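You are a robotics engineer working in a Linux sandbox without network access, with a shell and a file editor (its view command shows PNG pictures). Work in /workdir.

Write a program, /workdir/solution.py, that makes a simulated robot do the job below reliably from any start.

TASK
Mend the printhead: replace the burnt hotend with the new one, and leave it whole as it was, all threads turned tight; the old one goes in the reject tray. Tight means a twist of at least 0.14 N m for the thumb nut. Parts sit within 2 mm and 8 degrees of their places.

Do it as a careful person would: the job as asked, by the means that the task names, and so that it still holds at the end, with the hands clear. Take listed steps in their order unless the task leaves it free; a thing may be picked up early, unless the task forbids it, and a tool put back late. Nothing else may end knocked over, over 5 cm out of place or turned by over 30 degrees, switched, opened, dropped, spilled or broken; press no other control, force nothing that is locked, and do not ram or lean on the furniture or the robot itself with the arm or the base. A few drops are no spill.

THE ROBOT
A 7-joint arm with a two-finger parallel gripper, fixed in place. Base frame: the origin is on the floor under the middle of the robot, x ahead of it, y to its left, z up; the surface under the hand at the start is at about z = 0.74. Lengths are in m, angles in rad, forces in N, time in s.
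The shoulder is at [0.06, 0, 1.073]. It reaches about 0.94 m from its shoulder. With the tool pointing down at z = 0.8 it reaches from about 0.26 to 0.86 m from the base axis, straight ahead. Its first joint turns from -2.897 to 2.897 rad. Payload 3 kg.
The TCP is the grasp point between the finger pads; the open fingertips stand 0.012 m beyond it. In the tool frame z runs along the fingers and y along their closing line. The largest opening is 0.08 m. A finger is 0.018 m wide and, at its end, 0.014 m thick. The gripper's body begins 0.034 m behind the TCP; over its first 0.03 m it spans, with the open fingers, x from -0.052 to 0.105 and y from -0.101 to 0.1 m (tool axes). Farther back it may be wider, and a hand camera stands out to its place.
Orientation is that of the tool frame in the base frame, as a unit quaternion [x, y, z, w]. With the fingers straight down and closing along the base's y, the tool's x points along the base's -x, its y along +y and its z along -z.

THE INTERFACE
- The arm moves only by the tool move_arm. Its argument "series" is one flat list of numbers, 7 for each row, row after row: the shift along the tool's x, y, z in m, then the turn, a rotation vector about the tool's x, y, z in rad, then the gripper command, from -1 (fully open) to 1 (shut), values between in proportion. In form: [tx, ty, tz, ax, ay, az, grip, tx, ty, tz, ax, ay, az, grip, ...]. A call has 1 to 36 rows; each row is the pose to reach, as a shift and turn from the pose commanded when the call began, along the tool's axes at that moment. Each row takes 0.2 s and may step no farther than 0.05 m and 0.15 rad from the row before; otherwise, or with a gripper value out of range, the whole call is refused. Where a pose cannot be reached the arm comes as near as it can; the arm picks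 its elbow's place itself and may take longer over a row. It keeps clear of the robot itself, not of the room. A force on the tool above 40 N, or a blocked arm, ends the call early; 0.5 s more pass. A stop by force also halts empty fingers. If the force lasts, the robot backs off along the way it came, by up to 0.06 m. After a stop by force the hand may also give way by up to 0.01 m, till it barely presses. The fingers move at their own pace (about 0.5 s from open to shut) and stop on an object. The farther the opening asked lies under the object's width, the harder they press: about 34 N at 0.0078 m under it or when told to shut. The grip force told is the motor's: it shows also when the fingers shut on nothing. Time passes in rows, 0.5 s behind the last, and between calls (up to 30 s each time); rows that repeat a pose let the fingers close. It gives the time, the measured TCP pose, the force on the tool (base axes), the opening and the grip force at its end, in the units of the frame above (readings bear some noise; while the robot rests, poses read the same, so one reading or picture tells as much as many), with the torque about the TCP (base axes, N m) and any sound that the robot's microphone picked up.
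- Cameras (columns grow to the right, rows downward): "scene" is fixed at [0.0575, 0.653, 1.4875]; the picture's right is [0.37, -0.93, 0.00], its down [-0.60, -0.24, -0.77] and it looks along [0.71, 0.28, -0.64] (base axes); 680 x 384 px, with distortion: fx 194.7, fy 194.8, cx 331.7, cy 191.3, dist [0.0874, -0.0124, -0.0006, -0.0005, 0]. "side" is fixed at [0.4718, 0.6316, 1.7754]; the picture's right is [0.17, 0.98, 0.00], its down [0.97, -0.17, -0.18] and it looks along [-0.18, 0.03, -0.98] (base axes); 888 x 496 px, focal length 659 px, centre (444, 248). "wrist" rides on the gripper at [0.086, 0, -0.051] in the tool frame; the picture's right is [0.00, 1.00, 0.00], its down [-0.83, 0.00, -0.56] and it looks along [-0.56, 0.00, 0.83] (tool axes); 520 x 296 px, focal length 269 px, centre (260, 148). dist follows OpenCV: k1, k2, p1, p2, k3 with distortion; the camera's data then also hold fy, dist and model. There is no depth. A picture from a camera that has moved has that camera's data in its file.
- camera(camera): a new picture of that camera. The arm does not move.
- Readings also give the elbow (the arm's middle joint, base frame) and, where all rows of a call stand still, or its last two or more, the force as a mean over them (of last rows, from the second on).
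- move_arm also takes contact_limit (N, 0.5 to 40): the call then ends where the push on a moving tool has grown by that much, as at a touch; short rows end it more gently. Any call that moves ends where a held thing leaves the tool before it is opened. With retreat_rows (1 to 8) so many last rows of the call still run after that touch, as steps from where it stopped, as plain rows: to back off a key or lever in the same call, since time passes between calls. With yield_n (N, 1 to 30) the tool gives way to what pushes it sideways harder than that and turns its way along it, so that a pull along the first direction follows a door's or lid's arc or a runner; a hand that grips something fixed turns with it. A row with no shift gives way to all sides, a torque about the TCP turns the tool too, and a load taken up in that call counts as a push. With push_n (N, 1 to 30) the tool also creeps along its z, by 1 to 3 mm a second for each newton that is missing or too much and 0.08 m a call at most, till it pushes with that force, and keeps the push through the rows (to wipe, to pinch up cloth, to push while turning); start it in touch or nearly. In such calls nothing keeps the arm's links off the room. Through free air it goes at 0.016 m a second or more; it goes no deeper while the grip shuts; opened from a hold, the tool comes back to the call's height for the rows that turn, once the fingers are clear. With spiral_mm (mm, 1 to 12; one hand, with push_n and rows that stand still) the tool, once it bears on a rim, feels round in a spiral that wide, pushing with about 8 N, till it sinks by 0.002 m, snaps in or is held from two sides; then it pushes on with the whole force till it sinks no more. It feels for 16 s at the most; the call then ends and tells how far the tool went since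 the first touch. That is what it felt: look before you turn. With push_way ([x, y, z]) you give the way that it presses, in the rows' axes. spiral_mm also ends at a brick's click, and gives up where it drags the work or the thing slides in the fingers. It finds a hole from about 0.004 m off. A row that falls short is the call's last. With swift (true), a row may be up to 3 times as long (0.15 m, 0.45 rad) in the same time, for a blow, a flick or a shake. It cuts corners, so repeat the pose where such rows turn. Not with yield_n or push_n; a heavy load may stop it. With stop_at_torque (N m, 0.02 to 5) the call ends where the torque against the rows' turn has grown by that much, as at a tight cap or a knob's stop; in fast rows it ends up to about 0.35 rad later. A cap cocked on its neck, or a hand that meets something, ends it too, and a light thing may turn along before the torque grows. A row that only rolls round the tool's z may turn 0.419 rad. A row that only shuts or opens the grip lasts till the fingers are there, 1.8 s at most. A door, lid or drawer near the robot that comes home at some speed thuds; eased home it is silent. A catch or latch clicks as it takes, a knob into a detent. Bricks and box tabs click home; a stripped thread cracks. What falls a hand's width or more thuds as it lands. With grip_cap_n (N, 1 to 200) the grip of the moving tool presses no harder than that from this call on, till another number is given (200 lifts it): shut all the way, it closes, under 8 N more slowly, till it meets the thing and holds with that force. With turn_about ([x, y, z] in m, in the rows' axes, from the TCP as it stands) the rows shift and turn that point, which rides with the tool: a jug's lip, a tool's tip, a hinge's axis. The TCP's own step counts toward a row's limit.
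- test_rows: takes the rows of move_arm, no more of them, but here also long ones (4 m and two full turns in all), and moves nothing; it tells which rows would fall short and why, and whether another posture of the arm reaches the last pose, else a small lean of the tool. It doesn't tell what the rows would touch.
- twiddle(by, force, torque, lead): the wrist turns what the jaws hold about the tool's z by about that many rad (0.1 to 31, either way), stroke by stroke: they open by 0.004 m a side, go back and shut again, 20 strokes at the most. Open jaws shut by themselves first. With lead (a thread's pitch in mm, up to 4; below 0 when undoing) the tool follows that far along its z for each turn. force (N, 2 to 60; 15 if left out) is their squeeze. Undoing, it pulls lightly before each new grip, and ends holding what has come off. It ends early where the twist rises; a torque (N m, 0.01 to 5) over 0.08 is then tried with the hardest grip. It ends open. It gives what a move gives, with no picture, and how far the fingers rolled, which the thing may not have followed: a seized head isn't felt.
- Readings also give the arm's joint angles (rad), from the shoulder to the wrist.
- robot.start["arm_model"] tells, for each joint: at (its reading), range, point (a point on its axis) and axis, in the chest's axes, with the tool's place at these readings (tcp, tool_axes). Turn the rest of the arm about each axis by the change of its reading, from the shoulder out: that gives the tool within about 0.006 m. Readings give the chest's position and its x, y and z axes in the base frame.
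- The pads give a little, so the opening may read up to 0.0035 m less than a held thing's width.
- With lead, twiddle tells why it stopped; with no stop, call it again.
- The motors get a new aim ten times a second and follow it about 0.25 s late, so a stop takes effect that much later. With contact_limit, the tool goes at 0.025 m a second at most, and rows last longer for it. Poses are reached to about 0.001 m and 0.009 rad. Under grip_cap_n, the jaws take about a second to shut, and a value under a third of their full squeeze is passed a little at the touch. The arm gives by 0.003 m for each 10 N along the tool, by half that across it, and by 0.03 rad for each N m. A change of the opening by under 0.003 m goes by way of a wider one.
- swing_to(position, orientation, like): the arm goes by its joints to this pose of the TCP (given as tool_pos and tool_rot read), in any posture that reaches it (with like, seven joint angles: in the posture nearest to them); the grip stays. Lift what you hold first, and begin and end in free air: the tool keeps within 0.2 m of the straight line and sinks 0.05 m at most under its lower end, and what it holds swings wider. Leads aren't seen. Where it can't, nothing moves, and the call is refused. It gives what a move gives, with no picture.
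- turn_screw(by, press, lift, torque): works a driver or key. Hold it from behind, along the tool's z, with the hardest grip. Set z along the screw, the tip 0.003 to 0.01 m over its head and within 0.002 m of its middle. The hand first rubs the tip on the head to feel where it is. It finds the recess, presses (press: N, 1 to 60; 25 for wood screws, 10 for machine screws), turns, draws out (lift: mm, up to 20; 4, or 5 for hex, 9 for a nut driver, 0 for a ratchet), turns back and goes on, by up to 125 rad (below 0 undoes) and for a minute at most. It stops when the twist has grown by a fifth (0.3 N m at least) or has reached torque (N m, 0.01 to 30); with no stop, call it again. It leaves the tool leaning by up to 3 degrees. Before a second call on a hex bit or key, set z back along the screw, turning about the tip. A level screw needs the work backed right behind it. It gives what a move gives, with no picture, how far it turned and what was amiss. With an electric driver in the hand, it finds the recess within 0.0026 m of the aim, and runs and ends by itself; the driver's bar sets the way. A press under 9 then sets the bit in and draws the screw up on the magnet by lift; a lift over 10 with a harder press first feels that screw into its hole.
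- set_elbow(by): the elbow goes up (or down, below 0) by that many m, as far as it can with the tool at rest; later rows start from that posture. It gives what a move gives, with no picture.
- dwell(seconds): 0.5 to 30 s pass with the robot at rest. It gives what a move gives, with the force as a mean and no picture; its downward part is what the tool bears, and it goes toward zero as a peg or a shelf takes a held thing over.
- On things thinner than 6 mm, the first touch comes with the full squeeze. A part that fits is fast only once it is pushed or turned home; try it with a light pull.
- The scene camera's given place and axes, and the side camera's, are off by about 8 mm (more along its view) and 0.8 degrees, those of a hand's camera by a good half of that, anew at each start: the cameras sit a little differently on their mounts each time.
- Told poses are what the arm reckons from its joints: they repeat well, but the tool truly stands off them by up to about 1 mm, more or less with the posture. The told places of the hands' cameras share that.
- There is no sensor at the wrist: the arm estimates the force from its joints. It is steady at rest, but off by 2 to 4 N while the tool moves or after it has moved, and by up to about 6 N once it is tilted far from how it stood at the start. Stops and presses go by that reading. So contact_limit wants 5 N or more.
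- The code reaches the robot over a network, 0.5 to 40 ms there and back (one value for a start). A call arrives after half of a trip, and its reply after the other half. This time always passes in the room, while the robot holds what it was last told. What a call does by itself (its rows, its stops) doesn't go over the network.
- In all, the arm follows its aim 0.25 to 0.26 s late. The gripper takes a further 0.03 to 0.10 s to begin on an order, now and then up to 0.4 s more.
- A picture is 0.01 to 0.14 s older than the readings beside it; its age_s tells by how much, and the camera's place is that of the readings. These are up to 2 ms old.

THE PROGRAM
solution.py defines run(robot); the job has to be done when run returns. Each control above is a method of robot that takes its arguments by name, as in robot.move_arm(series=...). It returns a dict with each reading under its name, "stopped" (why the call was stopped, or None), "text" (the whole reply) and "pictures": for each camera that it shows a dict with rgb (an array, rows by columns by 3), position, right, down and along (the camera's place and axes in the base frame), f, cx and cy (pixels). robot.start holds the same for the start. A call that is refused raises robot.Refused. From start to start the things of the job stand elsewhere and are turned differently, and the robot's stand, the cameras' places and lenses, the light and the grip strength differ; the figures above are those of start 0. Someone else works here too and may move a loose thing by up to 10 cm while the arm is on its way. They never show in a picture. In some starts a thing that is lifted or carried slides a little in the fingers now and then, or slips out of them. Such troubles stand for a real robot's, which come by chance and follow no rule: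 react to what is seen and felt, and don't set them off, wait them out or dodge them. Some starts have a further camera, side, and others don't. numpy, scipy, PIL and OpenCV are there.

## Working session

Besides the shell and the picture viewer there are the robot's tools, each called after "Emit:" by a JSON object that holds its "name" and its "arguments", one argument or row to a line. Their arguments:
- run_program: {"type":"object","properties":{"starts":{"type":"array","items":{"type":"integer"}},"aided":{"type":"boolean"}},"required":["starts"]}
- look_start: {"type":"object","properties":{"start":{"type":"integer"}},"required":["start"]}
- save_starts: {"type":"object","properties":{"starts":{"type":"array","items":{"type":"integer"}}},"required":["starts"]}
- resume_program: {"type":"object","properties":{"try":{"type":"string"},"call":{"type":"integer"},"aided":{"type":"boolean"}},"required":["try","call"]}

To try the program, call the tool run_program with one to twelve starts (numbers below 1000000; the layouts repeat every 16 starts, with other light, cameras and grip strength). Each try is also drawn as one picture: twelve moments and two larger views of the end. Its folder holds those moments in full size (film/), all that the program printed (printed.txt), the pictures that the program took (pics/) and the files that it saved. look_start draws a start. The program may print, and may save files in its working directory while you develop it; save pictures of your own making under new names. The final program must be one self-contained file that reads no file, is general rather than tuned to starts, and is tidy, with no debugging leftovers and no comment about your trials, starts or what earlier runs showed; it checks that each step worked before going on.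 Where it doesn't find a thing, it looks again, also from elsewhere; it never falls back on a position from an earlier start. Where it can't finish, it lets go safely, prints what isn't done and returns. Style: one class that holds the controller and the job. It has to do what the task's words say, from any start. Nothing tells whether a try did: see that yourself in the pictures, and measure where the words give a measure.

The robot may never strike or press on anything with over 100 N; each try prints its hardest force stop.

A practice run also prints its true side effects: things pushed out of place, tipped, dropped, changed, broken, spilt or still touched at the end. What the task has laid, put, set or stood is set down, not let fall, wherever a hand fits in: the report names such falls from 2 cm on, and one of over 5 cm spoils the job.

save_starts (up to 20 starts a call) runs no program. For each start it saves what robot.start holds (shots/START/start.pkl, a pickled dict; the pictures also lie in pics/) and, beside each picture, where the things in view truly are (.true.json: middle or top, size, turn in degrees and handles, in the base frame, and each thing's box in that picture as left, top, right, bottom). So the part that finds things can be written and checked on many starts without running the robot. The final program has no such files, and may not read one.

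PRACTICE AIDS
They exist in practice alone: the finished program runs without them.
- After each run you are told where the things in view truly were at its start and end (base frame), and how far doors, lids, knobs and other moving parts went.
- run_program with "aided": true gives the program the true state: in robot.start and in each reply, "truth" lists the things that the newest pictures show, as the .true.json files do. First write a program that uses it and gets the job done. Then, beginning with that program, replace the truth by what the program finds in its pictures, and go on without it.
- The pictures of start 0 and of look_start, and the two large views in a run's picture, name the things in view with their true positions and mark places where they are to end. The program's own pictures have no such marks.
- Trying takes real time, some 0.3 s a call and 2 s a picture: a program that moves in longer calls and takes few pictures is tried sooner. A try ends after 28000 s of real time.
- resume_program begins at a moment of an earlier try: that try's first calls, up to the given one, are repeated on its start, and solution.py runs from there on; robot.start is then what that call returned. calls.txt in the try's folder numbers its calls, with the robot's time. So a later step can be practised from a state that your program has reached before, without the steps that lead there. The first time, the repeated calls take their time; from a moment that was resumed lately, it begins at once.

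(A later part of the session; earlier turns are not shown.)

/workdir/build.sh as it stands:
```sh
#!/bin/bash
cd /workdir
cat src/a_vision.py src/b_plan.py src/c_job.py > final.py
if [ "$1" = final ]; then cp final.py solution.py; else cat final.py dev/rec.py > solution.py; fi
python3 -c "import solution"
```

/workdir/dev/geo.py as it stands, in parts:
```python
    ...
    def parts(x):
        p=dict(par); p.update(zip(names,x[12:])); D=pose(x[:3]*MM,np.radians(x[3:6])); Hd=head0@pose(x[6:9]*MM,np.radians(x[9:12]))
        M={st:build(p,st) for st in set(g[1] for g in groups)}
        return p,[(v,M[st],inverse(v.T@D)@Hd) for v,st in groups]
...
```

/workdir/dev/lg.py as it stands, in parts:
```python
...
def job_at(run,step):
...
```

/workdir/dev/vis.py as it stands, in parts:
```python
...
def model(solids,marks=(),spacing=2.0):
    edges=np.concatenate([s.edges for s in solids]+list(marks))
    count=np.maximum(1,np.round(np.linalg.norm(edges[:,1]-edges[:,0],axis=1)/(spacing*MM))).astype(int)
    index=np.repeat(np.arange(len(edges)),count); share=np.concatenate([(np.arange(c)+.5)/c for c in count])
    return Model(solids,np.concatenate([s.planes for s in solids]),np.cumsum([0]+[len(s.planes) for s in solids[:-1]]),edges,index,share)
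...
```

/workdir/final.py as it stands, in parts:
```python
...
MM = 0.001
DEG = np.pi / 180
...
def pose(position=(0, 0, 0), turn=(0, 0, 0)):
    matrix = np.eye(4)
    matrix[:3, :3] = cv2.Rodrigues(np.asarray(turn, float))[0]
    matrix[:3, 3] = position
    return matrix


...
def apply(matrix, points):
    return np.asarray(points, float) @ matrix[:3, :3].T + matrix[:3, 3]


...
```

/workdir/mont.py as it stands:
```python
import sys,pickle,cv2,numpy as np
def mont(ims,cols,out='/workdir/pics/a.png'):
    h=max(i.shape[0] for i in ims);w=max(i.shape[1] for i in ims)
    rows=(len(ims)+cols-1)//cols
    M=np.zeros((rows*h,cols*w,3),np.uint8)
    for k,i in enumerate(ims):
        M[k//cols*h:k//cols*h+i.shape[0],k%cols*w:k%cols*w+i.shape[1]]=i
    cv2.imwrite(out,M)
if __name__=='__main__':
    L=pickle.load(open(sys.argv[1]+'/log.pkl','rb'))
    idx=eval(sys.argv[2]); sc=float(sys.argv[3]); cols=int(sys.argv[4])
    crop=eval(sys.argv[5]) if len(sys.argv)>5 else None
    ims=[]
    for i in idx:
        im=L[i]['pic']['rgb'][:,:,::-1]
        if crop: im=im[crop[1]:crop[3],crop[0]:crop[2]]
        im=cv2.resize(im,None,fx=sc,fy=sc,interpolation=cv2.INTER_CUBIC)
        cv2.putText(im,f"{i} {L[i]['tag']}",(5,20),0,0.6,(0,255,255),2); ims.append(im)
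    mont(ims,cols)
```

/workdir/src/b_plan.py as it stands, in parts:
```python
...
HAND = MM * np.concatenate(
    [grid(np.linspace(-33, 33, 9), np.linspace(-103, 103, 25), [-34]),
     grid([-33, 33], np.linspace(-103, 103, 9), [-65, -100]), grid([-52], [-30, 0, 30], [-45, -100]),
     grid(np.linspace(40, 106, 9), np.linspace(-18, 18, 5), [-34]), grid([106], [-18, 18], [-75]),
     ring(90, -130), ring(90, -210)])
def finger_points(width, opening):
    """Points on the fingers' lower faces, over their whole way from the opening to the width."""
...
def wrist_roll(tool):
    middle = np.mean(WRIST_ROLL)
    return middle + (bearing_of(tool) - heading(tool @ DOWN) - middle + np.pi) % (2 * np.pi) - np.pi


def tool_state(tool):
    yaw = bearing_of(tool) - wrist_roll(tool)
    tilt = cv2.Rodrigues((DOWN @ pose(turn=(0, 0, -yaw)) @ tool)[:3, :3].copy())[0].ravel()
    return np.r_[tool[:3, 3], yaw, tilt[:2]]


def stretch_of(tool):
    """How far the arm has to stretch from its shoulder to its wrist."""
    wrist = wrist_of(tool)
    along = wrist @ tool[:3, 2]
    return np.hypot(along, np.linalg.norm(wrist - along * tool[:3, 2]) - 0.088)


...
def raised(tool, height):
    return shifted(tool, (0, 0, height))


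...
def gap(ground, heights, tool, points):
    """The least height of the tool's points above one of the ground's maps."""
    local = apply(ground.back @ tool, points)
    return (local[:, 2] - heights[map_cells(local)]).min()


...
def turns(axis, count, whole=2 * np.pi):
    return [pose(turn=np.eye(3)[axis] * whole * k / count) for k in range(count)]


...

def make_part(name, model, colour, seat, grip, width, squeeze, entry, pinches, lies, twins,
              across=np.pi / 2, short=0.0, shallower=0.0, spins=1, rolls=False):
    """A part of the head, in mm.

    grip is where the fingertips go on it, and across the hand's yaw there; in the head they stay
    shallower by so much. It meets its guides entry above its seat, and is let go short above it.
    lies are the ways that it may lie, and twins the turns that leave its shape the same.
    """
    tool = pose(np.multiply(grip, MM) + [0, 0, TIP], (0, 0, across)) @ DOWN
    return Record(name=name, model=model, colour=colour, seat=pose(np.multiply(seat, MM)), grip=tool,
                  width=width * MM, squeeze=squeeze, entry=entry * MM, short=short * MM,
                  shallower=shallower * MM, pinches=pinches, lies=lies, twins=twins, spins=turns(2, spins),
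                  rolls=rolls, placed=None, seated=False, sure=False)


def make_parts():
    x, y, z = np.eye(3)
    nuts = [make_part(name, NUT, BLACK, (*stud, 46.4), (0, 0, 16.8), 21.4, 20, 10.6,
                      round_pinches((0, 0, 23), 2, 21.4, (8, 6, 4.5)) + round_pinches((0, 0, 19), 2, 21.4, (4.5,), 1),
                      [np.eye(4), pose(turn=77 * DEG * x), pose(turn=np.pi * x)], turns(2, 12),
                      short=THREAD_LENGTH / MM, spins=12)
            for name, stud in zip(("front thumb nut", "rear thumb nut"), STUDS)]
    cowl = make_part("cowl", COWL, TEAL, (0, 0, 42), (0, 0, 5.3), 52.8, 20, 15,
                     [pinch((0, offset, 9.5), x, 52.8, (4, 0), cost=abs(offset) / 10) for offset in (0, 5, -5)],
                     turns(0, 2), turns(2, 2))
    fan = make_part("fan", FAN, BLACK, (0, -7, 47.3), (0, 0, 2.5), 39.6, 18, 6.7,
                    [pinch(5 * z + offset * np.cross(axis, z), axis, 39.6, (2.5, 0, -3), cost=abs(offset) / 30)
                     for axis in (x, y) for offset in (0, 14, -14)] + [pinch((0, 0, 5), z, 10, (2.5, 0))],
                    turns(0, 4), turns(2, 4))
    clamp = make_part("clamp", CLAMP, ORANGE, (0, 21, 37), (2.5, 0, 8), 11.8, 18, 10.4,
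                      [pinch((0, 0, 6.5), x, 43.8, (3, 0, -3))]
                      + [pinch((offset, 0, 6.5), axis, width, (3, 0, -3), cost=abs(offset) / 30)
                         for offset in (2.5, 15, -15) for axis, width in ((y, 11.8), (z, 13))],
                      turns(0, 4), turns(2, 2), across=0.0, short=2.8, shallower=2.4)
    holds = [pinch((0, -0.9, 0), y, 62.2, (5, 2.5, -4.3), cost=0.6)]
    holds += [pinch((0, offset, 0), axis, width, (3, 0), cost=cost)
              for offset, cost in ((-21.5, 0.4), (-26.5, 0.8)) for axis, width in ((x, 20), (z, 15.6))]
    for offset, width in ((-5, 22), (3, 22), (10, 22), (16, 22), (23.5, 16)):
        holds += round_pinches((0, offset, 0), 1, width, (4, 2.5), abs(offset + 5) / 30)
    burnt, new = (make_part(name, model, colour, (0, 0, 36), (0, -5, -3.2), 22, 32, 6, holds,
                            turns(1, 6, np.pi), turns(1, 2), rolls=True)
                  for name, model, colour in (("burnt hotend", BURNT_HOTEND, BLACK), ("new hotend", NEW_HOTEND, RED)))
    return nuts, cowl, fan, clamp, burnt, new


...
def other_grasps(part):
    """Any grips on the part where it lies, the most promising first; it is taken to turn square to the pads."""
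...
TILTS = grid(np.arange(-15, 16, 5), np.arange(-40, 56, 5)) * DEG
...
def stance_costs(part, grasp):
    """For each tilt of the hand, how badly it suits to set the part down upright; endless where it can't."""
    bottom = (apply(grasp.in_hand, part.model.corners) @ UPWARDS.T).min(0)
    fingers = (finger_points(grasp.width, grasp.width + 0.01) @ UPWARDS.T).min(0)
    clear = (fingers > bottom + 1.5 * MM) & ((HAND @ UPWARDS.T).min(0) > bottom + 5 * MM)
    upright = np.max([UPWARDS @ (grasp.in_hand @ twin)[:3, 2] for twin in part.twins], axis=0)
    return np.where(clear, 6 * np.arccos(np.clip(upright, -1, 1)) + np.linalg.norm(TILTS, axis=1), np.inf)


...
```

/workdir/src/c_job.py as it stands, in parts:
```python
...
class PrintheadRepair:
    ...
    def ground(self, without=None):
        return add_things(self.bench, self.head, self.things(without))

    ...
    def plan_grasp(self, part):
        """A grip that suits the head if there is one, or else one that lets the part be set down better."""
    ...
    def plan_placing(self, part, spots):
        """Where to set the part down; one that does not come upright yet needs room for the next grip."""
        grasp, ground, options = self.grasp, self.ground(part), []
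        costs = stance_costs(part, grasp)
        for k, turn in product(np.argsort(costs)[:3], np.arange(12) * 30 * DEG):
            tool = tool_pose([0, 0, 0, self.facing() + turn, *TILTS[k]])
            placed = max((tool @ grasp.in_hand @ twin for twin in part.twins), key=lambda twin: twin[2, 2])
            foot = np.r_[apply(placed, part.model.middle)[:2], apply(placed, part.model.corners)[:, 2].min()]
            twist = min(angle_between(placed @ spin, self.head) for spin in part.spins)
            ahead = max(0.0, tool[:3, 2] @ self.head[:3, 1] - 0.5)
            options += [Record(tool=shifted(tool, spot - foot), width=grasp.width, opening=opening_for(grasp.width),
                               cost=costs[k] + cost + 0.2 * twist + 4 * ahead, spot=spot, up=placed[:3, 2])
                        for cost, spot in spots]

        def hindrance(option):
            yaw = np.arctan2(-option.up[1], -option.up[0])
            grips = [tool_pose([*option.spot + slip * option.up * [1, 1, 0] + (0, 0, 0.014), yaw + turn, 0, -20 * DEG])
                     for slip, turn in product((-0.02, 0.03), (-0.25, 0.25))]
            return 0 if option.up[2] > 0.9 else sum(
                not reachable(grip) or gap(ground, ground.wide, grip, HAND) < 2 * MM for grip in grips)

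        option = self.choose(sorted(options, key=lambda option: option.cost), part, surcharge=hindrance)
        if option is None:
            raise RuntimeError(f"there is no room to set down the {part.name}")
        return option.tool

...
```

```bash
cd /workdir; cat src/a_vision.py | sed -n 1,260p
```

```text
"""Mends the printhead: takes it apart, swaps the burnt hotend for the new one and builds it up again.

Things are found by fitting solid models to the wrist camera's pictures. Grasps, views and
places are chosen against a height map of the bench. Poses are 4 x 4 matrices in the base frame.
"""
from itertools import product
from types import SimpleNamespace as Record

import cv2
import numpy as np
from scipy import ndimage
from scipy.optimize import least_squares
from scipy.spatial.transform import Rotation

MM = 0.001
DEG = np.pi / 180
OTHER, WOOD, TEAL, RED, ORANGE, BLACK, STEEL = range(7)


# ---------------------------------------------------------------- poses

def pose(position=(0, 0, 0), turn=(0, 0, 0)):
    matrix = np.eye(4)
    matrix[:3, :3] = cv2.Rodrigues(np.asarray(turn, float))[0]
    matrix[:3, 3] = position
    return matrix


def inverse(matrix):
    result = np.eye(4)
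    result[:3, :3] = matrix[:3, :3].T
    result[:3, 3] = -matrix[:3, :3].T @ matrix[:3, 3]
    return result


def apply(matrix, points):
    return np.asarray(points, float) @ matrix[:3, :3].T + matrix[:3, 3]


def shifted(matrix, shift):
    return pose(shift) @ matrix


def nudged(matrix, step):
    """The pose moved in its own axes by three shifts in mm and three turns in degrees."""
    return matrix @ pose(np.multiply(step[:3], MM), np.multiply(step[3:], DEG))


def unit(vectors):
    return vectors / (np.linalg.norm(vectors, axis=-1, keepdims=True) + 1e-12)


def heading(matrix):
    return np.arctan2(matrix[1, 0] - matrix[0, 1], matrix[0, 0] + matrix[1, 1])


def distance(first, second):
    return np.linalg.norm(first[:3, 3] - second[:3, 3])


def angle_between(first, second):
    return np.arccos(np.clip((np.trace(first[:3, :3].T @ second[:3, :3]) - 1) / 2, -1, 1))


# ---------------------------------------------------------------- solid models, sizes in mm

def prism(outline, low, high, colour, axis=2, rims=(True, True), creases=True, flare=0.0):
    """A convex solid. Each edge is a row of: its two ends, and the normals of its two faces."""
    outline = np.asarray(outline, float)
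    count = len(outline)
    bottom = np.c_[outline, np.full(count, low)] * MM
    top = np.c_[outline, np.full(count, high)] * MM
    bottom[outline[:, 1] > 0, 1] += flare * MM
    side = unit(np.cross(np.roll(bottom, -1, 0) - bottom, top - bottom))
    up = np.tile([0, 0, 1.0], (count, 1))
    edges = [np.stack([bottom, top, side, np.roll(side, 1, 0)], 1)]
    for wanted, rim, normal in zip(rims, (bottom, top), (-up, up)):
        if wanted:
            edges.append(np.stack([rim, np.roll(rim, -1, 0), side, normal], 1))
    edges = np.concatenate(edges)
    order = np.roll([0, 1, 2], axis + 1)
    return Record(corners=np.r_[bottom, top][:, order], colour=colour, edges=edges[:, :, order],
                  sharp=(np.arange(len(edges)) >= count) | creases,
                  normals=np.r_[side, -up[:1], up[:1]][:, order],
                  levels=np.r_[(side * bottom).sum(1), -low * MM, high * MM])


def box(x, y, z, colour, **options):
    (x0, x1), (y0, y1) = sorted(x), sorted(y)
    return prism([(x0, y0), (x1, y0), (x1, y1), (x0, y1)], *z, colour, **options)


def cut_box(half_x, half_y, cut, z, colour, **options):
    x, y = half_x, half_y
    outline = [(cut - x, -y), (x - cut, -y), (x, cut - y), (x, y - cut),
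               (x - cut, y), (cut - x, y), (-x, y - cut), (-x, cut - y)]
    return prism(outline, *z, colour, **options)


def rod(centre, radius, span, colour, sides=16, **options):
    angles = np.arange(sides) * 2 * np.pi / sides
    outline = np.add(centre, radius * np.c_[np.cos(angles), np.sin(angles)])
    return prism(outline, *span, colour, creases=False, **options)


def moved(solid, matrix):
    edges = solid.edges @ matrix[:3, :3].T
    edges[:, :2] += matrix[:3, 3]
    normals = solid.normals @ matrix[:3, :3].T
    return Record(corners=apply(matrix, solid.corners), colour=solid.colour, edges=edges, sharp=solid.sharp,
                  normals=normals, levels=solid.levels + normals @ matrix[:3, 3])


def build(solids, spacing=1.5):
    """A model made of solids, with points sampled along its edges."""
    edges = np.concatenate([solid.edges for solid in solids])
    along = edges[:, 1] - edges[:, 0]
    length = np.linalg.norm(along, axis=1)
    counts = np.where(length < 0.3 * MM, 0, np.maximum(1, np.round(length / (spacing * MM)))).astype(int)
    index = np.repeat(np.arange(len(edges)), counts)
    share = np.concatenate([(np.arange(count) + 0.5) / max(count, 1) for count in counts])
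    corners = np.concatenate([solid.corners for solid in solids])
    return Record(solids=solids, points=edges[index, 0] + along[index] * share[:, None],
                  tangents=unit(along)[index], faces=edges[index, 2:],
                  sharp=np.concatenate([solid.sharp for solid in solids])[index],
                  corners=corners, middle=(corners.min(0) + corners.max(0)) / 2,
                  normals=np.concatenate([solid.normals for solid in solids]),
                  levels=np.concatenate([solid.levels for solid in solids]),
                  starts=np.cumsum([0] + [len(solid.levels) for solid in solids[:-1]]))


TOP = dict(rims=(False, True))
SIDES = (1, -1)
STUDS = [(35, -23), (-35, 23)]
FAN_PINS = list(product((16, -16), repeat=2))

NEST = build(
    [box((-52, 52), (-53, 47), (0, 19), STEEL, **TOP), box((-74, 74), (-13, 8), (0, 4.5), STEEL, **TOP),
     box((-44, 44), (-40, 38), (19, 22), BLACK), box((-10.2, 10.2), (-24.8, -16.3), (22, 27.6), BLACK),
     box((-6.2, 6.2), (18.6, 23.4), (22, 29.6), BLACK)]
    + [rod(stud, 6.5, (22, 42), BLACK, **TOP) for stud in STUDS]
    + [rod(stud, 2.5, (42, 57), OTHER, 12, **TOP) for stud in STUDS]
    + [rod((x, y - 7), 3.1, (22, 47.3), BLACK, 12, **TOP) for x, y in FAN_PINS]
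    + [rod((x, y - 7), 1.5, (47.3, 54), BLACK, 8, **TOP) for x, y in FAN_PINS]
    + [box((9 * s, 22 * s), (15.2, 26.8), (22, 36.8), BLACK) for s in SIDES]
    + [rod((16 * s, 21), 1.9, (36.8, 47.4), BLACK, 8, **TOP) for s in SIDES]
    + [box((10.7 * s, 12.6 * s), (-20, -15.3), (22, 33), BLACK) for s in SIDES]
    + [box((6.2 * s, 9 * s), (18.6, 23.4), (22, 36), BLACK) for s in SIDES])
NUT = build([rod((0, 0), 6.5, (0, 17.5), ORANGE), rod((0, 0), 10.7, (17.5, 28.5), BLACK, 24),
             rod((0, 0), 2.7, (28.4, 28.5), OTHER, 12, **TOP)], 1.0)
COWL = build(
    [cut_box(26.4, 36.9, 6.5, (0, 19), TEAL)] + [rod(stud, 7.4, (0, 4.4), TEAL) for stud in STUDS]
    + [box((-17, 17), (6.2 * k - 1.5, 6.2 * k + 1.5), (18.9, 19), OTHER, **TOP) for k in range(-4, 5)])
FAN = build(
    [cut_box(19.8, 19.8, 1.5, (0, 10), BLACK, creases=False), rod((0, 0), 18, (-0.05, 10.05), OTHER, 32),
     rod((0, 0), 7.7, (10, 10.1), OTHER, 24, **TOP)]
    + [rod(pin, 1.9, (-0.05, 10.05), OTHER, 8) for pin in FAN_PINS], 1.0)
CLAMP = build(
    [box((-9, 9), (-5.9, 5.9), (5.5, 13), ORANGE, creases=False)]
    + [box((9 * s, 21.9 * s), (-5.9, 5.9), (0, 13), ORANGE) for s in SIDES]
    + [rod((16 * s, 0), 2.7, (0, 13), OTHER, 12) for s in SIDES], 1.0)
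NEW_HOTEND = build(
    [box((-10, 10), (-25.8, -15), (-7.8, 7.8), STEEL), rod((0, 0), 1.5, (-32, -29), ORANGE, 8, axis=1)]
    + [rod((0, 0), radius, span, colour, 24, axis=1) for radius, span, colour in (
        (3.7, (-29, -25.8), ORANGE), (11, (-12, 13), RED), (8, (13, 18.2), RED), (6, (18.2, 24.1), RED),
        (8, (24.1, 28.2), RED), (4, (28.2, 30.2), BLACK))], 1.0)
BURNT_HOTEND = build([Record(**{**vars(solid), "colour": BLACK}) for solid in NEW_HOTEND.solids], 1.0)
TRAY = build(
    [box((-57, 57), (-39.5, 39.5), (0, 4), RED, rims=(False, False), creases=False)]
    + [box((57 * s, 60 * s), (-39.5, 39.5), (0, 22.5), RED, creases=False, **TOP) for s in SIDES]
    + [box((-57, 57), (39.5 * s, 42.5 * s), (0, 22.5), RED, creases=False, **TOP) for s in SIDES], 3.0)
BOARD = build(
    [box((-58, 58), (-48, 48), (0, 10), WOOD)]
    + [box((11 * s, 47 * s), (-13, -9), (10, 14), WOOD) for s in SIDES]
    + [box((x0 * s, x1 * s), (27.5, 31.5), (10, top), WOOD)
       for s in SIDES for x0, x1, top in ((11, 22, 24), (22, 36, 18), (36, 47, 24))], 2.5)
FINGER = build([box((-9, 9), (0, 14), (-34, 11.5), OTHER, flare=18), box((-11, 11), (0, 40), (-40, -12), OTHER)])


# ---------------------------------------------------------------- pictures

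def classify(image):
    """Labels each pixel by its colour, taken relative to the wood of the bench."""
    logs = np.log(image + 4)
    redness, blueness, light = logs[..., 0] - logs[..., 1], logs[..., 2] - logs[..., 1], logs.mean(2)
    woody = (redness > 0.08) & (redness < 0.4) & (blueness < -0.15) & (blueness > -0.55) & (light > 3.9)
    if woody.any():
        redness = redness - np.median(redness[woody]) + 0.19
        blueness = blueness - np.median(blueness[woody]) - 0.30
        light = light - np.median(light[woody])
    rules = [(TEAL, (redness < -0.17) & (blueness > -0.3)),
             (ORANGE, ((redness > 0.45) & (blueness < -0.5)) | (blueness < -0.65)),
             (RED, (redness > 0.5) | ((redness > 0.33) & (blueness > -0.12))),
             (WOOD, (redness > 0.07) & (blueness < -0.14) & (light > -0.95)),
             (BLACK, light < -0.55)]
    return np.select([rule for _, rule in rules], [label for label, _ in rules], STEEL).astype(np.uint8)


def edge_maps(image):
    """How near each pixel is to an edge, for four directions of the edge's normal."""
    light = cv2.GaussianBlur(np.log(image + 20), (0, 0), 0.7)
    across, down = (cv2.Sobel(light, cv2.CV_32F, *order) / 8 for order in ((1, 0), (0, 1)))
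    maps = []
    for angle in np.arange(4) * np.pi / 4:
        cos, sin = float(np.cos(angle)), float(np.sin(angle))
        strength = np.abs(cos * across + sin * down).mean(2) - np.abs(cos * down - sin * across).mean(2)
        maps.append(cv2.GaussianBlur(np.clip(strength / 0.03 - 0.3, 0, 1), (0, 0), 1.0))
    return np.array(maps)


def direction_bins(normals):
    return np.round(np.arctan2(normals[:, 1], normals[:, 0]) / (np.pi / 4)).astype(int) % 4


def make_view(picture, correction, fingers=()):
    told = pose(picture["position"])
    told[:3, :3] = Rotation.from_matrix(np.c_[picture["right"], picture["down"], picture["along"]]).as_matrix()
    image = cv2.GaussianBlur(picture["rgb"].astype(np.float32), (0, 0), 0.6)
    return Record(told=told, pose=told @ correction, focal=picture["f"], image=image, fingers=list(fingers),
                  centre=np.array([picture["cx"], picture["cy"]]) - 0.5, labels=classify(image),
                  edges=edge_maps(image))


def corrected(view, correction):
    return Record(**{**vars(view), "pose": view.told @ correction})


def project(view, points):
    local = (points - view.pose[:3, 3]) @ view.pose[:3, :3]
    return view.centre + view.focal * local[..., :2] / np.maximum(local[..., 2:], 0.005)


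def ray(view, pixel):
    return unit((pixel - view.centre) / view.focal @ view.pose[:3, :2].T + view.pose[:3, 2])


def at_height(view, pixel, height):
    direction = ray(view, pixel)
    return view.pose[:3, 3] + direction * (height - view.pose[2, 3]) / min(direction[2], -0.05)


def in_picture(view, pixels, border=0):
    size = np.array(view.labels.shape[::-1])
    return ((pixels >= border) & (pixels <= size - 1 - border)).all(-1)


def cast(model, origins, directions):
    """For rays in the model's frame: the way to each face's plane, and into and out of each solid."""
    rate = directions @ model.normals.T + 1e-12
    ways = (model.levels - origins @ model.normals.T - 0.15 * MM) / rate
    enter = np.maximum.reduceat(np.where(rate < 0, ways, 0), model.starts, axis=1)
    leave = np.minimum.reduceat(np.where(rate > 0, ways, 9), model.starts, axis=1)
    return ways, np.maximum(enter, 0), leave


def hidden(model, placed, points, eye):
    """Which of the points the model hides from the eye."""
    points, eye = apply(inverse(placed), points), apply(inverse(placed), eye)
    _, enter, leave = cast(model, points, unit(eye - points))
    return (leave > enter).any(1)
```

```bash
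cd /workdir; cat src/a_vision.py | sed -n 260,531p; cat dev/lg.py dev/ed.py
```

```text
    return (leave > enter).any(1)


def visible_edges(view, model, placed, others=()):
    """The model's edge points that show in the view, with their pixels and the edges' normals there."""
    eye = view.pose[:3, 3]
    towards = unit(apply(inverse(placed), eye) - model.points)
    first, second = (model.faces * towards[:, None]).sum(2).T
    points = apply(placed, model.points)
    pixels = project(view, points)
    shown = (first * second < 0) | (model.sharp & (np.minimum(first, second) > 0.15))
    index = np.flatnonzero(shown & in_picture(view, pixels, 3))
    for other in [(model, placed), *others]:
        index = index[~hidden(*other, points[index], eye)]
    ahead = project(view, apply(placed, model.points[index] + 0.1 * MM * model.tangents[index]))
    return model.points[index], pixels[index], unit(ahead - pixels[index])[:, ::-1] * [1, -1]


def match_edges(view, model, placed, others, reach):
    """Looks across each visible edge, up to reach pixels far, for the edge in the picture."""
    points, pixels, normals = visible_edges(view, model, placed, [*others, *view.fingers])
    if not len(points):
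        return Record(points=points, pixels=pixels, normals=normals, weights=np.zeros(0))
    steps = np.arange(-reach - 1.5, reach + 1.6, 0.5)
    profile = 0
    for side in (-1, 0, 1):
        grid = (pixels + side * normals[:, ::-1] * [1, -1])[:, None] + normals[:, None] * steps[:, None]
        profile = profile + cv2.remap(view.image, grid.astype(np.float32), None, cv2.INTER_LINEAR,
                                      borderMode=cv2.BORDER_REPLICATE) / 3
    slope = np.linalg.norm(profile[:, 2:] - profile[:, :-2], axis=2)
    contrast = slope / (profile[:, 1:-1].mean(2) + 25)
    peak = (slope[:, 1:-1] >= slope[:, 2:]) & (slope[:, 1:-1] > slope[:, :-2])
    merit = peak * np.minimum(contrast[:, 1:-1], 0.35) * np.exp(-0.5 * (steps[2:-2] / (0.75 * reach)) ** 2)
    rows, best, found = np.arange(len(points)), merit.argmax(1) + 1, merit.max(1) > 0
    before, middle, after = (slope[rows, best + k] for k in (-1, 0, 1))
    offset = steps[best + 1] + found * 0.25 * (before - after) / np.minimum(before - 2 * middle + after, -1e-6)
    return Record(points=points, pixels=pixels + normals * offset[:, None], normals=normals,
                  weights=found * np.clip((contrast[rows, best] - 0.05) / 0.15, 0, 1))


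def adjust(scene, doubt, reaches):
    """Fits unknowns to the pictures' edges; scene(unknowns) lists (view, model, pose, things in the way).

    doubt is the spread expected of each unknown. Returns the unknowns and the share of edges found.
    """
    doubt = np.asarray(doubt, float)
    state = np.zeros(len(doubt))

    def misses(scaled):
        return np.concatenate([
            ((project(view, apply(placed, edges.points)) - edges.pixels) * edges.normals).sum(1)
            for (view, _, placed, _), edges in zip(scene(scaled * doubt), found)])

    for reach in reaches:
        found = [match_edges(*link, reach) for link in scene(state * doubt)]
        weights = np.concatenate([edges.weights for edges in found])
        if len(weights) < 12:
            return state * doubt, 0.0
        for _ in range(2):
            miss = misses(state)
            slopes = np.stack([misses(state + step) - miss for step in 1e-3 * np.eye(len(state))], 1) / 1e-3
            trust = weights / (1 + (miss / max(0.4, reach / 4)) ** 2)
            state = state - np.linalg.solve(slopes.T @ (slopes * trust[:, None]) + np.eye(len(state)),
                                            slopes.T @ (trust * miss) + state)
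    return state * doubt, float(np.mean(np.minimum(2 * weights, 1) * (np.abs(misses(state)) < 1)))


def refine(views, model, placed, doubt, others=(), reaches=(4, 3, 2, 1.5), axes=None):
    """The pose that fits the views best, and the share of edges found.

    doubt holds three shifts in mm and three turns in degrees, along the base's axes or the given ones.
    """
    axes = pose(apply(placed, model.middle)) if axes is None else axes

    def trial(step):
        return nudged(axes, step) @ inverse(axes) @ placed

    step, support = adjust(lambda step: [(view, model, trial(step), others) for view in views], doubt, reaches)
    return trial(step), support


def slid(view, model, placed, others, play):
    """The pose moved across the view, by up to play pixels, to where most of its edges are met."""
    _, pixels, normals = visible_edges(view, model, placed, [*others, *view.fingers])
    shifts = np.array(list(product(range(-play, play + 1), repeat=2)))
    cells = np.round(pixels).astype(int)[:, None] + shifts + play
    edges = np.pad(view.edges, ((0, 0), (play, play), (play, play)))
    met = edges[direction_bins(normals)[:, None], cells[..., 1], cells[..., 0]].sum(0)
    best = shifts[np.argmax(met - 0.02 * np.linalg.norm(shifts, axis=1))]
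    middle = apply(placed, model.middle)
    return shifted(placed, at_height(view, project(view, middle) + best, middle[2]) - middle)


def best_fit(view, model, starts, doubt, others=(), play=6):
    """Refines each of several starting poses in one view, and returns the best with its support."""
    fits = [refine([view], model, slid(view, model, start, others, play), doubt, others) for start in starts]
    return max(fits, key=lambda fit: fit[1])


def steadied(view, model, placed, before, fixed=None):
    """The fitted pose moved along the line of sight, where one view tells little, back towards the one before.

    With fixed, it is the move along that direction that is taken back.
    """
    middle = apply(placed, model.middle)
    sight = unit(middle - view.pose[:3, 3])
    fixed = sight if fixed is None else fixed
    drift = (middle - apply(before, model.middle)) @ fixed / (sight @ fixed)
    return shifted(placed, -sight * np.clip(drift, -2.5 * MM, 2.5 * MM))


def paint(view, model, placed, canvas, origin=0, label=None):
    """Draws the model's colours, or one label for all of it, on the canvas."""
    solids = [(apply(placed, solid.corners), label or solid.colour) for solid in model.solids]
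    solids.sort(key=lambda solid: solid[0][:, 2].max())
    for corners, colour in solids:
        if colour != OTHER and ((corners - view.pose[:3, 3]) @ view.pose[:3, 2]).min() > 0.005:
            hull = cv2.convexHull(np.round((project(view, corners) - origin) * 8).astype(np.int32))
            cv2.fillConvexPoly(canvas, hull, int(colour), shift=3)
    return canvas


def silhouettes(view, things, grow=0):
    canvas = np.zeros_like(view.labels)
    for thing in things:
        paint(view, *thing, canvas, label=1)
    return cv2.dilate(canvas, np.ones((2 * grow + 1,) * 2, np.uint8)) > 0


def unexplained(view, others):
    """The view's labels without the fingers, and without what the other things account for."""
    labels = np.where(silhouettes(view, view.fingers, 5), OTHER, view.labels).astype(np.uint8)
    for other in others:
        expected = paint(view, *other, np.zeros_like(labels))
        for colour in set(np.unique(expected)) - {OTHER, WOOD}:
            near = cv2.dilate((expected == colour).astype(np.uint8), np.ones((7, 7), np.uint8)) > 0
            labels[near & ((labels == colour) | (colour == TEAL))] = OTHER
    return labels


def template(view, model, placed, colour, origin, size):
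    """What the model would show: for each colour, the pixels that should and should not have it."""
    drawn = paint(view, model, placed, np.zeros((size, size), np.uint8), origin)
    inside = (drawn > 0).astype(np.uint8)
    ring = cv2.dilate(inside, np.ones((9, 9), np.uint8)) - cv2.dilate(inside, np.ones((3, 3), np.uint8))
    layers = {label: (drawn == label).astype(np.float32) for label in set(np.unique(drawn)) - {OTHER}}
    layers[colour] = layers.get(colour, 0) - ring.astype(np.float32)
    layers[WOOD] = -(cv2.erode(inside, np.ones((3, 3), np.uint8)) * (drawn != ORANGE)).astype(np.float32)
    return layers, max(int(inside.sum()), 1)


def edge_template(view, model, placed, origin, size):
    _, pixels, normals = visible_edges(view, model, placed)
    cells = np.clip(np.round(pixels - origin).astype(int), 0, size - 1)
    layers = np.zeros((4, size, size), np.float32)
    layers[direction_bins(normals), cells[:, 1], cells[:, 0]] = 1
    return dict(enumerate(layers)), max(len(cells), 1)


def colour_maps(labels):
    maps = {label: (labels == label).astype(np.float32) for label in range(WOOD, STEEL + 1)}
    maps[BLACK] += 0.5 * maps[STEEL]
    return maps


def likeness(view, maps, model, colour, placed, anchor, play):
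    """How well the model's template matches the maps at best, and at which pixel near the anchor.

    With no colour given, the maps and the template are those of edges.
    """
    reach = np.abs(project(view, apply(placed, model.corners)) - anchor).max()
    half = int(min(reach, 250)) + 6
    size = 2 * half + 1
    if colour is None:
        layers, area = edge_template(view, model, placed, anchor - half, size)
    else:
        layers, area = template(view, model, placed, colour, anchor - half, size)
    window = np.array([[1, 0, half + play - anchor[0]], [0, 1, half + play - anchor[1]]], float)
    scores = sum(cv2.matchTemplate(cv2.warpAffine(maps[key], window, (size + 2 * play,) * 2, flags=cv2.INTER_NEAREST),
                                   layer, cv2.TM_CCORR) for key, layer in layers.items())
    _, score, _, corner = cv2.minMaxLoc(scores)
    return score / area, anchor + corner - play


def pixel_of(view, point):
    return np.round(project(view, point)).astype(int)


def agreement(view, thing, placed, others):
    """How well the view's colours bear out that the thing stands at this pose, from -1 to 1."""
    maps, anchor = colour_maps(unexplained(view, others)), pixel_of(view, apply(placed, thing.model.middle))
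    return likeness(view, maps, thing.model, thing.colour, placed, anchor, 1)[0]


def blotchiness(view, model, poses):
    """For each pose, how unevenly coloured the model's faces would be in the view; 1 for the most even."""
    covered = silhouettes(view, [(model, placed) for placed in poses], 2) & ~silhouettes(view, view.fingers, 3)
    colours, rays = np.log(view.image[covered] + 10), ray(view, np.argwhere(covered)[:, ::-1])
    spreads = []
    for back in map(inverse, poses):
        ways, enter, leave = cast(model, apply(back, view.pose[:3, 3]), rays @ back[:3, :3].T)
        depth = np.where(leave > enter, enter, 9).min(1, keepdims=True)
        faces = np.where(depth[:, 0] < 9, np.abs(ways - depth).argmin(1), -1)
        spreads.append(1e-6 + sum(colours[faces == face].var(0).sum() * np.mean(faces == face)
                                  for face in np.unique(faces)))
    return np.array(spreads) / min(spreads)


def matches(view, maps, model, colour, middle, anchors, rests, play):
    """Each rest moved to where it matches best near each anchor, with its score, the likeliest first."""
    results = []
    for anchor, rest in product(anchors, rests):
        centre = apply(rest, middle)
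        placed = shifted(rest, at_height(view, anchor, centre[2]) - centre)
        score, pixel = likeness(view, maps, model, colour, placed, anchor, play)
        results.append((score, shifted(rest, at_height(view, pixel, centre[2]) - centre)))
    return sorted(results, key=lambda result: -result[0])


def search(view, thing, rests, others, oddness):
    """Poses at which the thing may stand: coloured things are told by their colours, wooden ones by their edges."""
    labels = unexplained(view, others)
    if thing.colour == WOOD:
        maps = view.edges * cv2.erode((labels == WOOD).astype(np.uint8), np.ones((7, 7), np.uint8))
        colour, evidence = None, maps.sum(0)
    else:
        maps = colour_maps(labels)
        colour, evidence = thing.colour, (labels == thing.colour).astype(np.float32)
    core = np.concatenate([solid.corners for solid in thing.model.solids if solid.colour == thing.colour])
    middle = (core.min(0) + core.max(0)) / 2
    height = apply(rests[0], middle)[2]
    scale = view.focal / np.linalg.norm(at_height(view, view.centre, height) - view.pose[:3, 3])
    spread = 0.35 * scale * np.linalg.norm(core - middle, axis=1).max()
    blobs = cv2.GaussianBlur(evidence, (0, 0), spread) - 0.8 * cv2.GaussianBlur(evidence, (0, 0), 2.5 * spread)
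    peaks = np.argwhere((blobs == ndimage.maximum_filter(blobs, int(2 * spread) + 3)) & (blobs > 0.01))[:, ::-1]
    promise = np.array([blobs[y, x] - oddness(at_height(view, (x, y), height)) for x, y in peaks])
    anchors = [peaks[k] for k in np.argsort(-promise)[:4] if np.isfinite(promise[k])]
    found = matches(view, maps, thing.model, colour, middle, anchors, rests, int(1.6 * spread) + 3)
    return sorted(((score - oddness(apply(placed, middle)), placed) for score, placed in found),
                  key=lambda result: -result[0])


def recognise(view, thing, rests, others=(), oddness=lambda point: 0.0):
    """The best supported of the likeliest poses, with a merit of up to 2; no pose where nothing fits.

    rests lists the poses to try, apart from the place on the bench; oddness tells what speaks against a place.
    """
    best = (0.0, None)
    for score, start in search(view, thing, rests, others, oddness)[:6]:
        placed, support = best_fit(view, thing.model, [start], (5, 5, 1, 1, 1, 6), others, 3)
        if score > 0.2 and support > 0.35 and score + support > best[0]:
            best = (score + support, placed)
    return best


def recognise_near(view, thing, rests, others, oddness, near):
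    """The pose of a thing near that point; a black one may show against black by its outline alone."""
    merit, placed = recognise(view, thing, rests, others, oddness)
    if thing.colour == BLACK and merit < 1.0:
        found = matches(view, view.edges, thing.model, None, thing.model.middle, [pixel_of(view, near)], rests, 50)
        outline, support = best_fit(view, thing.model, [start for _, start in found[:12]], (5, 5, 3, 6, 6, 6), (), 3)
        if support > max(0.6, merit - 0.3):
            return outline
    return placed


def crossing(views, points):
    """Where the lines of sight to the points, one for each view, come closest to each other."""
    eyes = [view.pose[:3, 3] for view in views]
    planes = [np.eye(3) - np.outer(*[unit(point - eye)] * 2) for eye, point in zip(eyes, points)]
    weak = 1e-3 * np.eye(3)
    return np.linalg.solve(sum(planes) + weak, sum(p @ eye for p, eye in zip(planes, eyes)) + weak @ points[0])
"""Views of a recorded run, from its pics folder."""
import sys,glob,json,cv2,numpy as np
sys.path.insert(0,'/workdir')
from final import *
from mont import mont
def files(run):
    fs=[f for f in glob.glob('/workdir/runs/'+run+'/pics/*.png') if '/000_' not in f]
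    return sorted(fs,key=lambda f:int(f.split('/')[-1].split('_')[0]))
def pic(run,i):
    f=files(run)[i]; d=json.load(open(f[:-4]+'.json')); d['rgb']=cv2.imread(f)[:,:,::-1].copy(); return d
def overlay(view,items,sc=2,crop=None,rgb=None,others=()):
    im=np.clip(view.image if rgb is None else rgb,0,255).astype(np.uint8)[:,:,::-1]
    x0,y0,x1,y1=crop or (0,0,im.shape[1],im.shape[0])
    im=cv2.resize(im[y0:y1,x0:x1],None,fx=sc,fy=sc,interpolation=cv2.INTER_CUBIC)
    for k,(m,p) in enumerate(items):
        _,px,_=visible_edges(view,m,p,[*others,*[it for j,it in enumerate(items) if j!=k]])
        for q in (px-(x0,y0)+0.5)*sc-0.5: cv2.circle(im,(int(round(q[0])),int(round(q[1]))),1 if sc>3 else 0,[(0,255,0),(255,255,0),(0,255,255),(255,0,255)][k%4],-1)
    return im
def calibrated(run):
    """A job with head and correction, from the survey's pictures."""
    import os,pickle
    J=PrintheadRepair(Record(start=dict(tool_pos=[.4,0,1],tool_rot=[0,1,0,0])))
    for p in J.parts: p.seated=p.sure=p is not J.new
    c=f'/tmp/cal_{run}.pkl'
    if not os.path.exists(c):
        whole=Record(model=J.assembly(),colour=TEAL); vs=[view_of(run,i,np.eye(4)) for i in (1,6,7,8,9)]
        _,placed=recognise(vs[0],whole,rests_of(whole.model,[np.eye(4)],[BENCH],36))
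        placed,_=best_fit(vs[0],whole.model,[placed,placed@HALF_TURN@pose((0,1.5*MM,0))],(5,5,5,.1,.1,4),play=3)
        J.place_head(pose((*placed[:2,3],0.7394),(0,0,heading(placed)))); J.calibrate(vs); J.calibrate(vs)
        pickle.dump((J.head,J.correction),open(c,'wb'))
    h,J.correction=pickle.load(open(c,'rb')); J.place_head(h); return J
def view_of(run,i,corr,width=0.03):
    p=pic(run,i); v=make_view(p,corr); v.rgb=p['rgb']
    cam=pose(CAMERA); cam[:3,:3]=np.c_[[0,1,0],np.cross(unit(SIGHT),[0,1,0])*-1,unit(SIGHT)]
    if np.linalg.det(cam[:3,:3])<0: cam[:3,1]*=-1
    v.tool=v.told@inverse(cam); v.fingers=[(FINGER,v.tool@f@pose((0,width/2,0))) for f in (np.eye(4),HALF_TURN)]
    return v
def fmt(J,T):
    L=inverse(J.head)@T; return '%s %s'%((L[:3,3]*1000).round(1).tolist(),Rotation.from_matrix(L[:3,:3]).as_euler('ZXY',degrees=True).round(1).tolist())
def job_at(run,step):
    import pickle,zlib
    st=pickle.load(open(f'/workdir/runs/{run}/states.pkl','rb')); name=[n for n in st if step in n][0]; _,s=pickle.loads(st[name][1])
    j=PrintheadRepair(Record(start=dict(tool_pos=[.4,0,1],tool_rot=[0,1,0,0])))
    j.head,j.correction,j.jaws,j.grasp,j.failed_grasps=s['head'],s['correction'],s['jaws'],s['grasp'],s['failed']
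    j.bench=np.frombuffer(zlib.decompress(s['bench']),np.uint8).reshape(j.bench.shape).astype(np.float32)/500
    for p,v in zip(j.parts,s['parts']): p.placed,p.seated,p.sure=v
    j.tray.placed,j.board.placed=s['tray'],s['board']; j.held=None if s['held'] is None else j.parts[s['held']]
    return j
A,B,C='/workdir/src/a_vision.py','/workdir/src/b_plan.py','/workdir/src/c_job.py'
def sub(path,pairs):
    s=open(path).read()
    for a,b in pairs:
        assert s.count(a)==1,(s.count(a),a[:70])
        s=s.replace(a,b)
    open(path,'w').write(s)
def between(path,start,end):
    s=open(path).read(); i=s.index(start); j=s.index(end,i) if end else len(s); return s[i:j]
```

```bash
cd /workdir; ./build.sh; (timeout 500 python3 -m dev.t11 018_start13 "fit the rear" 1 4 > /tmp/n.txt 2>&1 &) ; timeout 500 python3 -m dev.t11 018_start6 "fit the fan" 3 4; cat /tmp/n.txt
```

```text
fan [113.  -5.] tilt 90 [w40 c1.2 -10>55: 25] OK 3s
fan [-52. -80.] tilt 180 [w40 c0.8 -10>55: 114] [w40 c1.0 -20>55: 104] [w40 c1.0 -20>55: 104] [w40 c1.0 -20>55: 104] [w40 c1.0 -20>55: 104] [w40 c1.0 -20>55: 104] 39s
fan [-98. -33.] tilt 90 [w40 c1.0 -20>50: 20] OK 2s
fan [ 112. -138.] tilt 90 [w40 c0.3 -10>50: 30] OK 4s
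rear thumb nut [  36. -109.] tilt 77 [w21 c0.3 -10>55: 12] OK 0s
rear thumb nut [-126.   -5.] tilt 180 [w21 c1.3 -10>50: 120] [w21 c0.1 0>55: 34] [w21 c0.1 0>55: 34] [w21 c0.1 0>55: 34] [w21 c0.1 0>55: 34] [w21 c0.1 0>55: 34] 16s
rear thumb nut [113.  -5.] tilt 77 [w21 c1.7 -10>55: 12] OK 1s
rear thumb nut [  93. -154.] tilt 180 [w21 c1.5 -20>50: 110] [w21 c0.1 0>55: 34] [w21 c0.1 0>55: 34] [w21 c0.1 0>55: 34] [w21 c0.1 0>55: 34] [w21 c0.1 0>55: 34] 18s
```

```bash
cd /workdir; cat > dev/t12.py <<'E'
from dev.lg import *
J=job_at('018_start13','fit the rear'); part=J.parts[1]; J.held=None; part.sure=False; part.seated=False
for yaw in range(0,360,45):
    T=J.head@pose((0,-0.13,0),(0,0,yaw*DEG))@pose(turn=(89*DEG,0,0)); T=raised(T,J.head[2,3]-apply(T,part.model.corners)[:,2].min())
    part.placed,part.sure=T,True
    G=J.ground(part); seen={}
    for g in other_grasps(part):
        p=round(np.degrees(tool_state(g.tool)[5])); s=stance_costs(part,g).min()
        if s<2.9 and len(seen)<3 and (p,round(g.cost,1)) not in seen:
            f=finger_points(g.width,g.opening)
            seen[p,round(g.cost,1)]=1; print(yaw,p,'c %.2f s %.2f room %.1f fing %.1f %.1f'%(g.cost,s,gap(G,G.wide,g.tool,HAND)*1e3,gap(G,G.tight,g.tool,f)*1e3,gap(G,G.snug,g.tool,f)*1e3),'roll %.2f stretch %.3f'%(wrist_roll(g.tool),stretch_of(g.tool)))
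    g=J.plan_grasp(part); print('   ->',round(np.degrees(tool_state(g.tool)[5])),g.cost,stance_costs(part,g).min())
E
python3 -m dev.t12
```

```text
0 -20 c 0.48 s 2.43 room 10.9 fing 0.2 0.2 roll 0.24 stretch 0.377
0 -20 c 0.87 s 2.43 room 8.6 fing -3.6 -3.6 roll 0.27 stretch 0.381
0 -20 c 0.96 s 2.43 room 10.2 fing -0.5 -0.5 roll -0.00 stretch 0.376
   -> 0 0.08333333333333333 4.520402762674209
45 -20 c 0.48 s 2.43 room 10.9 fing 0.2 0.2 roll -0.71 stretch 0.388
45 -20 c 0.87 s 2.43 room 8.6 fing -3.6 -3.6 roll -0.69 stretch 0.379
45 -20 c 0.96 s 2.43 room 10.2 fing -0.5 -0.5 roll -0.94 stretch 0.395
   -> -20 0.9833333333333334 2.4260076602961895
90 -20 c 0.48 s 2.43 room -11.0 fing 0.2 -23.0 roll -1.56 stretch 0.440
90 -20 c 0.87 s 2.43 room 2.1 fing -3.6 -21.6 roll -1.58 stretch 0.420
90 -20 c 0.96 s 2.43 room -20.2 fing -24.7 -25.7 roll -1.76 stretch 0.453
   -> -20 2.4433333333333334 2.4277723556888215
135 -20 c 0.48 s 2.43 room -25.1 fing -26.1 -27.1 roll -2.30 stretch 0.504
135 -20 c 0.87 s 2.43 room -16.4 fing -24.6 -25.6 roll -2.35 stretch 0.486
135 -20 c 0.96 s 2.43 room -25.8 fing -28.8 -28.8 roll -2.49 stretch 0.514Traceback (most recent call last):
  File "<frozen runpy>", line 203, in _run_module_as_main
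  File "<frozen runpy>", line 88, in _run_code
  File "/workdir/dev/t12.py", line 12, in <module>
    g=J.plan_grasp(part); print('   ->',round(np.degrees(tool_state(g.tool)[5])),g.cost,stance_costs(part,g).min())
  File "/workdir/final.py", line 1320, in plan_grasp
    raise RuntimeError(f"the fingers have no room at the {part.name}")
RuntimeError: the fingers have no room at the rear thumb nut
```

```bash
cd /workdir; cat > /tmp/e.py <<'E'
from dev.ed import *
sub(B,[("def make_part(name, model, colour, seat, grip, width, squeeze, entry, pinches, lies, twins,\n","def make_part(name, model, colour, seat, grip, width, squeeze, entry, pinches, lies, topples, twins,\n"),
("    lies are the ways that it may lie, and twins the turns that leave its shape the same.\n",
 "    lies are the ways that it may lie, topples the leans in degrees beyond which it falls on its side\n    and on its top, and twins the turns that leave its shape the same.\n"),
("shallower=shallower * MM, pinches=pinches, lies=lies, twins=twins, spins=turns(2, spins),\n                  rolls=rolls,",
 "shallower=shallower * MM, pinches=pinches, lies=lies, topples=np.multiply(topples, DEG),\n                  twins=twins, spins=turns(2, spins), rolls=rolls,"),
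("pose(turn=np.pi * x)], turns(2, 12),","pose(turn=np.pi * x)], (16, 118), turns(2, 12),"),
("turns(0, 2), turns(2, 2))","turns(0, 2), (55, 95), turns(2, 2))"),
("turns(0, 4), turns(2, 4))","turns(0, 4), (65, 101), turns(2, 4))"),
("turns(0, 4), turns(2, 2), across","turns(0, 4), (30, 125), turns(2, 2), across"),
("turns(1, 6, np.pi), turns(1, 2), rolls","turns(1, 6, np.pi), (30, 180), turns(1, 2), rolls"),
("""    return np.where(clear, 6 * np.arccos(np.clip(upright, -1, 1)) + np.linalg.norm(TILTS, axis=1), np.inf)
""","""    leans = np.arccos(np.clip(upright, -1, 1))
    return np.where(clear, 6 * (leans + np.searchsorted(part.topples, leans)) + np.linalg.norm(TILTS, axis=1), np.inf)
"""),
])
sub(C,[("key=lambda twin: twin[2, 2])\n            foot","key=lambda twin: twin[2, 2].round(3))\n            foot")])
E
PYTHONPATH=. python3 /tmp/e.py; ./build.sh; (timeout 500 python3 -m dev.t11 018_start13 "fit the rear" 1 10 > /tmp/n.txt 2>&1 &) ; timeout 250 python3 -m dev.t11 018_start6 "fit the fan" 3 4;  timeout 250 python3 -m dev.t11 018_start9 "fit the clamp" 4 8; cat /tmp/n.txt
```

```text
fan [113.  -5.] tilt 90 [w40 c1.2 -10>55: 25] OK 3s
fan [-52. -80.] tilt 180 [w40 c2.9 47>-35: 97] [w40 c0.5 -20>40: 30] OK 8s
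fan [-98. -33.] tilt 90 [w40 c1.0 -20>50: 20] OK 2s
fan [ 112. -138.] tilt 90 [w40 c0.3 -10>50: 30] OK 4s
clamp [  36. -109.] tilt 90 [w44 c1.0 -20>45: 25] OK 3s
clamp [113.  -5.] tilt 180 [w12 c1.9 24>-35: 121] [w12 c0.6 -20>50: 20] [w44 c0.1 0>0: 0] [w44 c0.1 0>0: 0] [w44 c0.1 0>0: 0] [w44 c0.1 0>0: 0] 8s
clamp [  93. -154.] tilt 90 [w44 c1.7 -20>45: 25] [w12 c0.2 0>0: 0] [w12 c0.2 0>0: 0] [w12 c0.2 0>0: 0] [w12 c0.2 0>0: 0] [w12 c0.2 0>0: 0] 4s
clamp [ 30. -87.] tilt 90 [w44 c1.0 -20>45: 25] OK 2s
clamp [ 49. -86.] tilt 180 [w12 c1.5 -20>55: 105] [w12 c0.6 -20>50: 20] [w44 c0.1 0>0: 0] [w44 c0.1 0>0: 0] [w44 c0.1 0>0: 0] [w44 c0.1 0>0: 0] 7s
clamp [ 25. -96.] tilt 90 [w44 c0.8 -10>45: 35] OK 4s
clamp [  77. -116.] tilt 90 [w13 c1.1 0>20: 75] [w44 c1.9 -20>45: 25] OK 10s
clamp [ -25. -122.] tilt 180 [w12 c0.6 0>55: 124] [w12 c0.6 -20>50: 20] OK 6s
rear thumb nut [  36. -109.] tilt 77 [w21 c0.3 -10>55: 12] OK 0s
rear thumb nut [-126.   -5.] tilt 180 [w21 c1.5 -20>50: 110] [w21 c1.0 -20>55: 14] OK 8s
rear thumb nut [113.  -5.] tilt 77 [w21 c1.7 -10>55: 12] OK 1s
rear thumb nut [  93. -154.] tilt 180 [w21 c1.5 -20>50: 110] [w21 c1.5 -20>55: 14] OK 12s
rear thumb nut [-84.   4.] tilt 77 [w21 c1.9 -20>55: 2] OK 1s
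rear thumb nut [-98. -33.] tilt 180 [w21 c1.5 -20>50: 110] [w21 c1.0 -20>55: 14] OK 9s
rear thumb nut [ 30. -87.] tilt 77 the fingers have no room at the rear thumb nut 2s
rear thumb nut [125. -30.] tilt 180 [w21 c1.5 -20>50: 110] [w21 c1.5 -20>55: 14] OK 9s
rear thumb nut [ 49. -86.] tilt 77 [w21 c0.3 -10>55: 12] OK 0s
rear thumb nut [ 25. -96.] tilt 180 [w21 c1.5 -20>50: 110] [w21 c1.5 -20>55: 14] OK 10s
```

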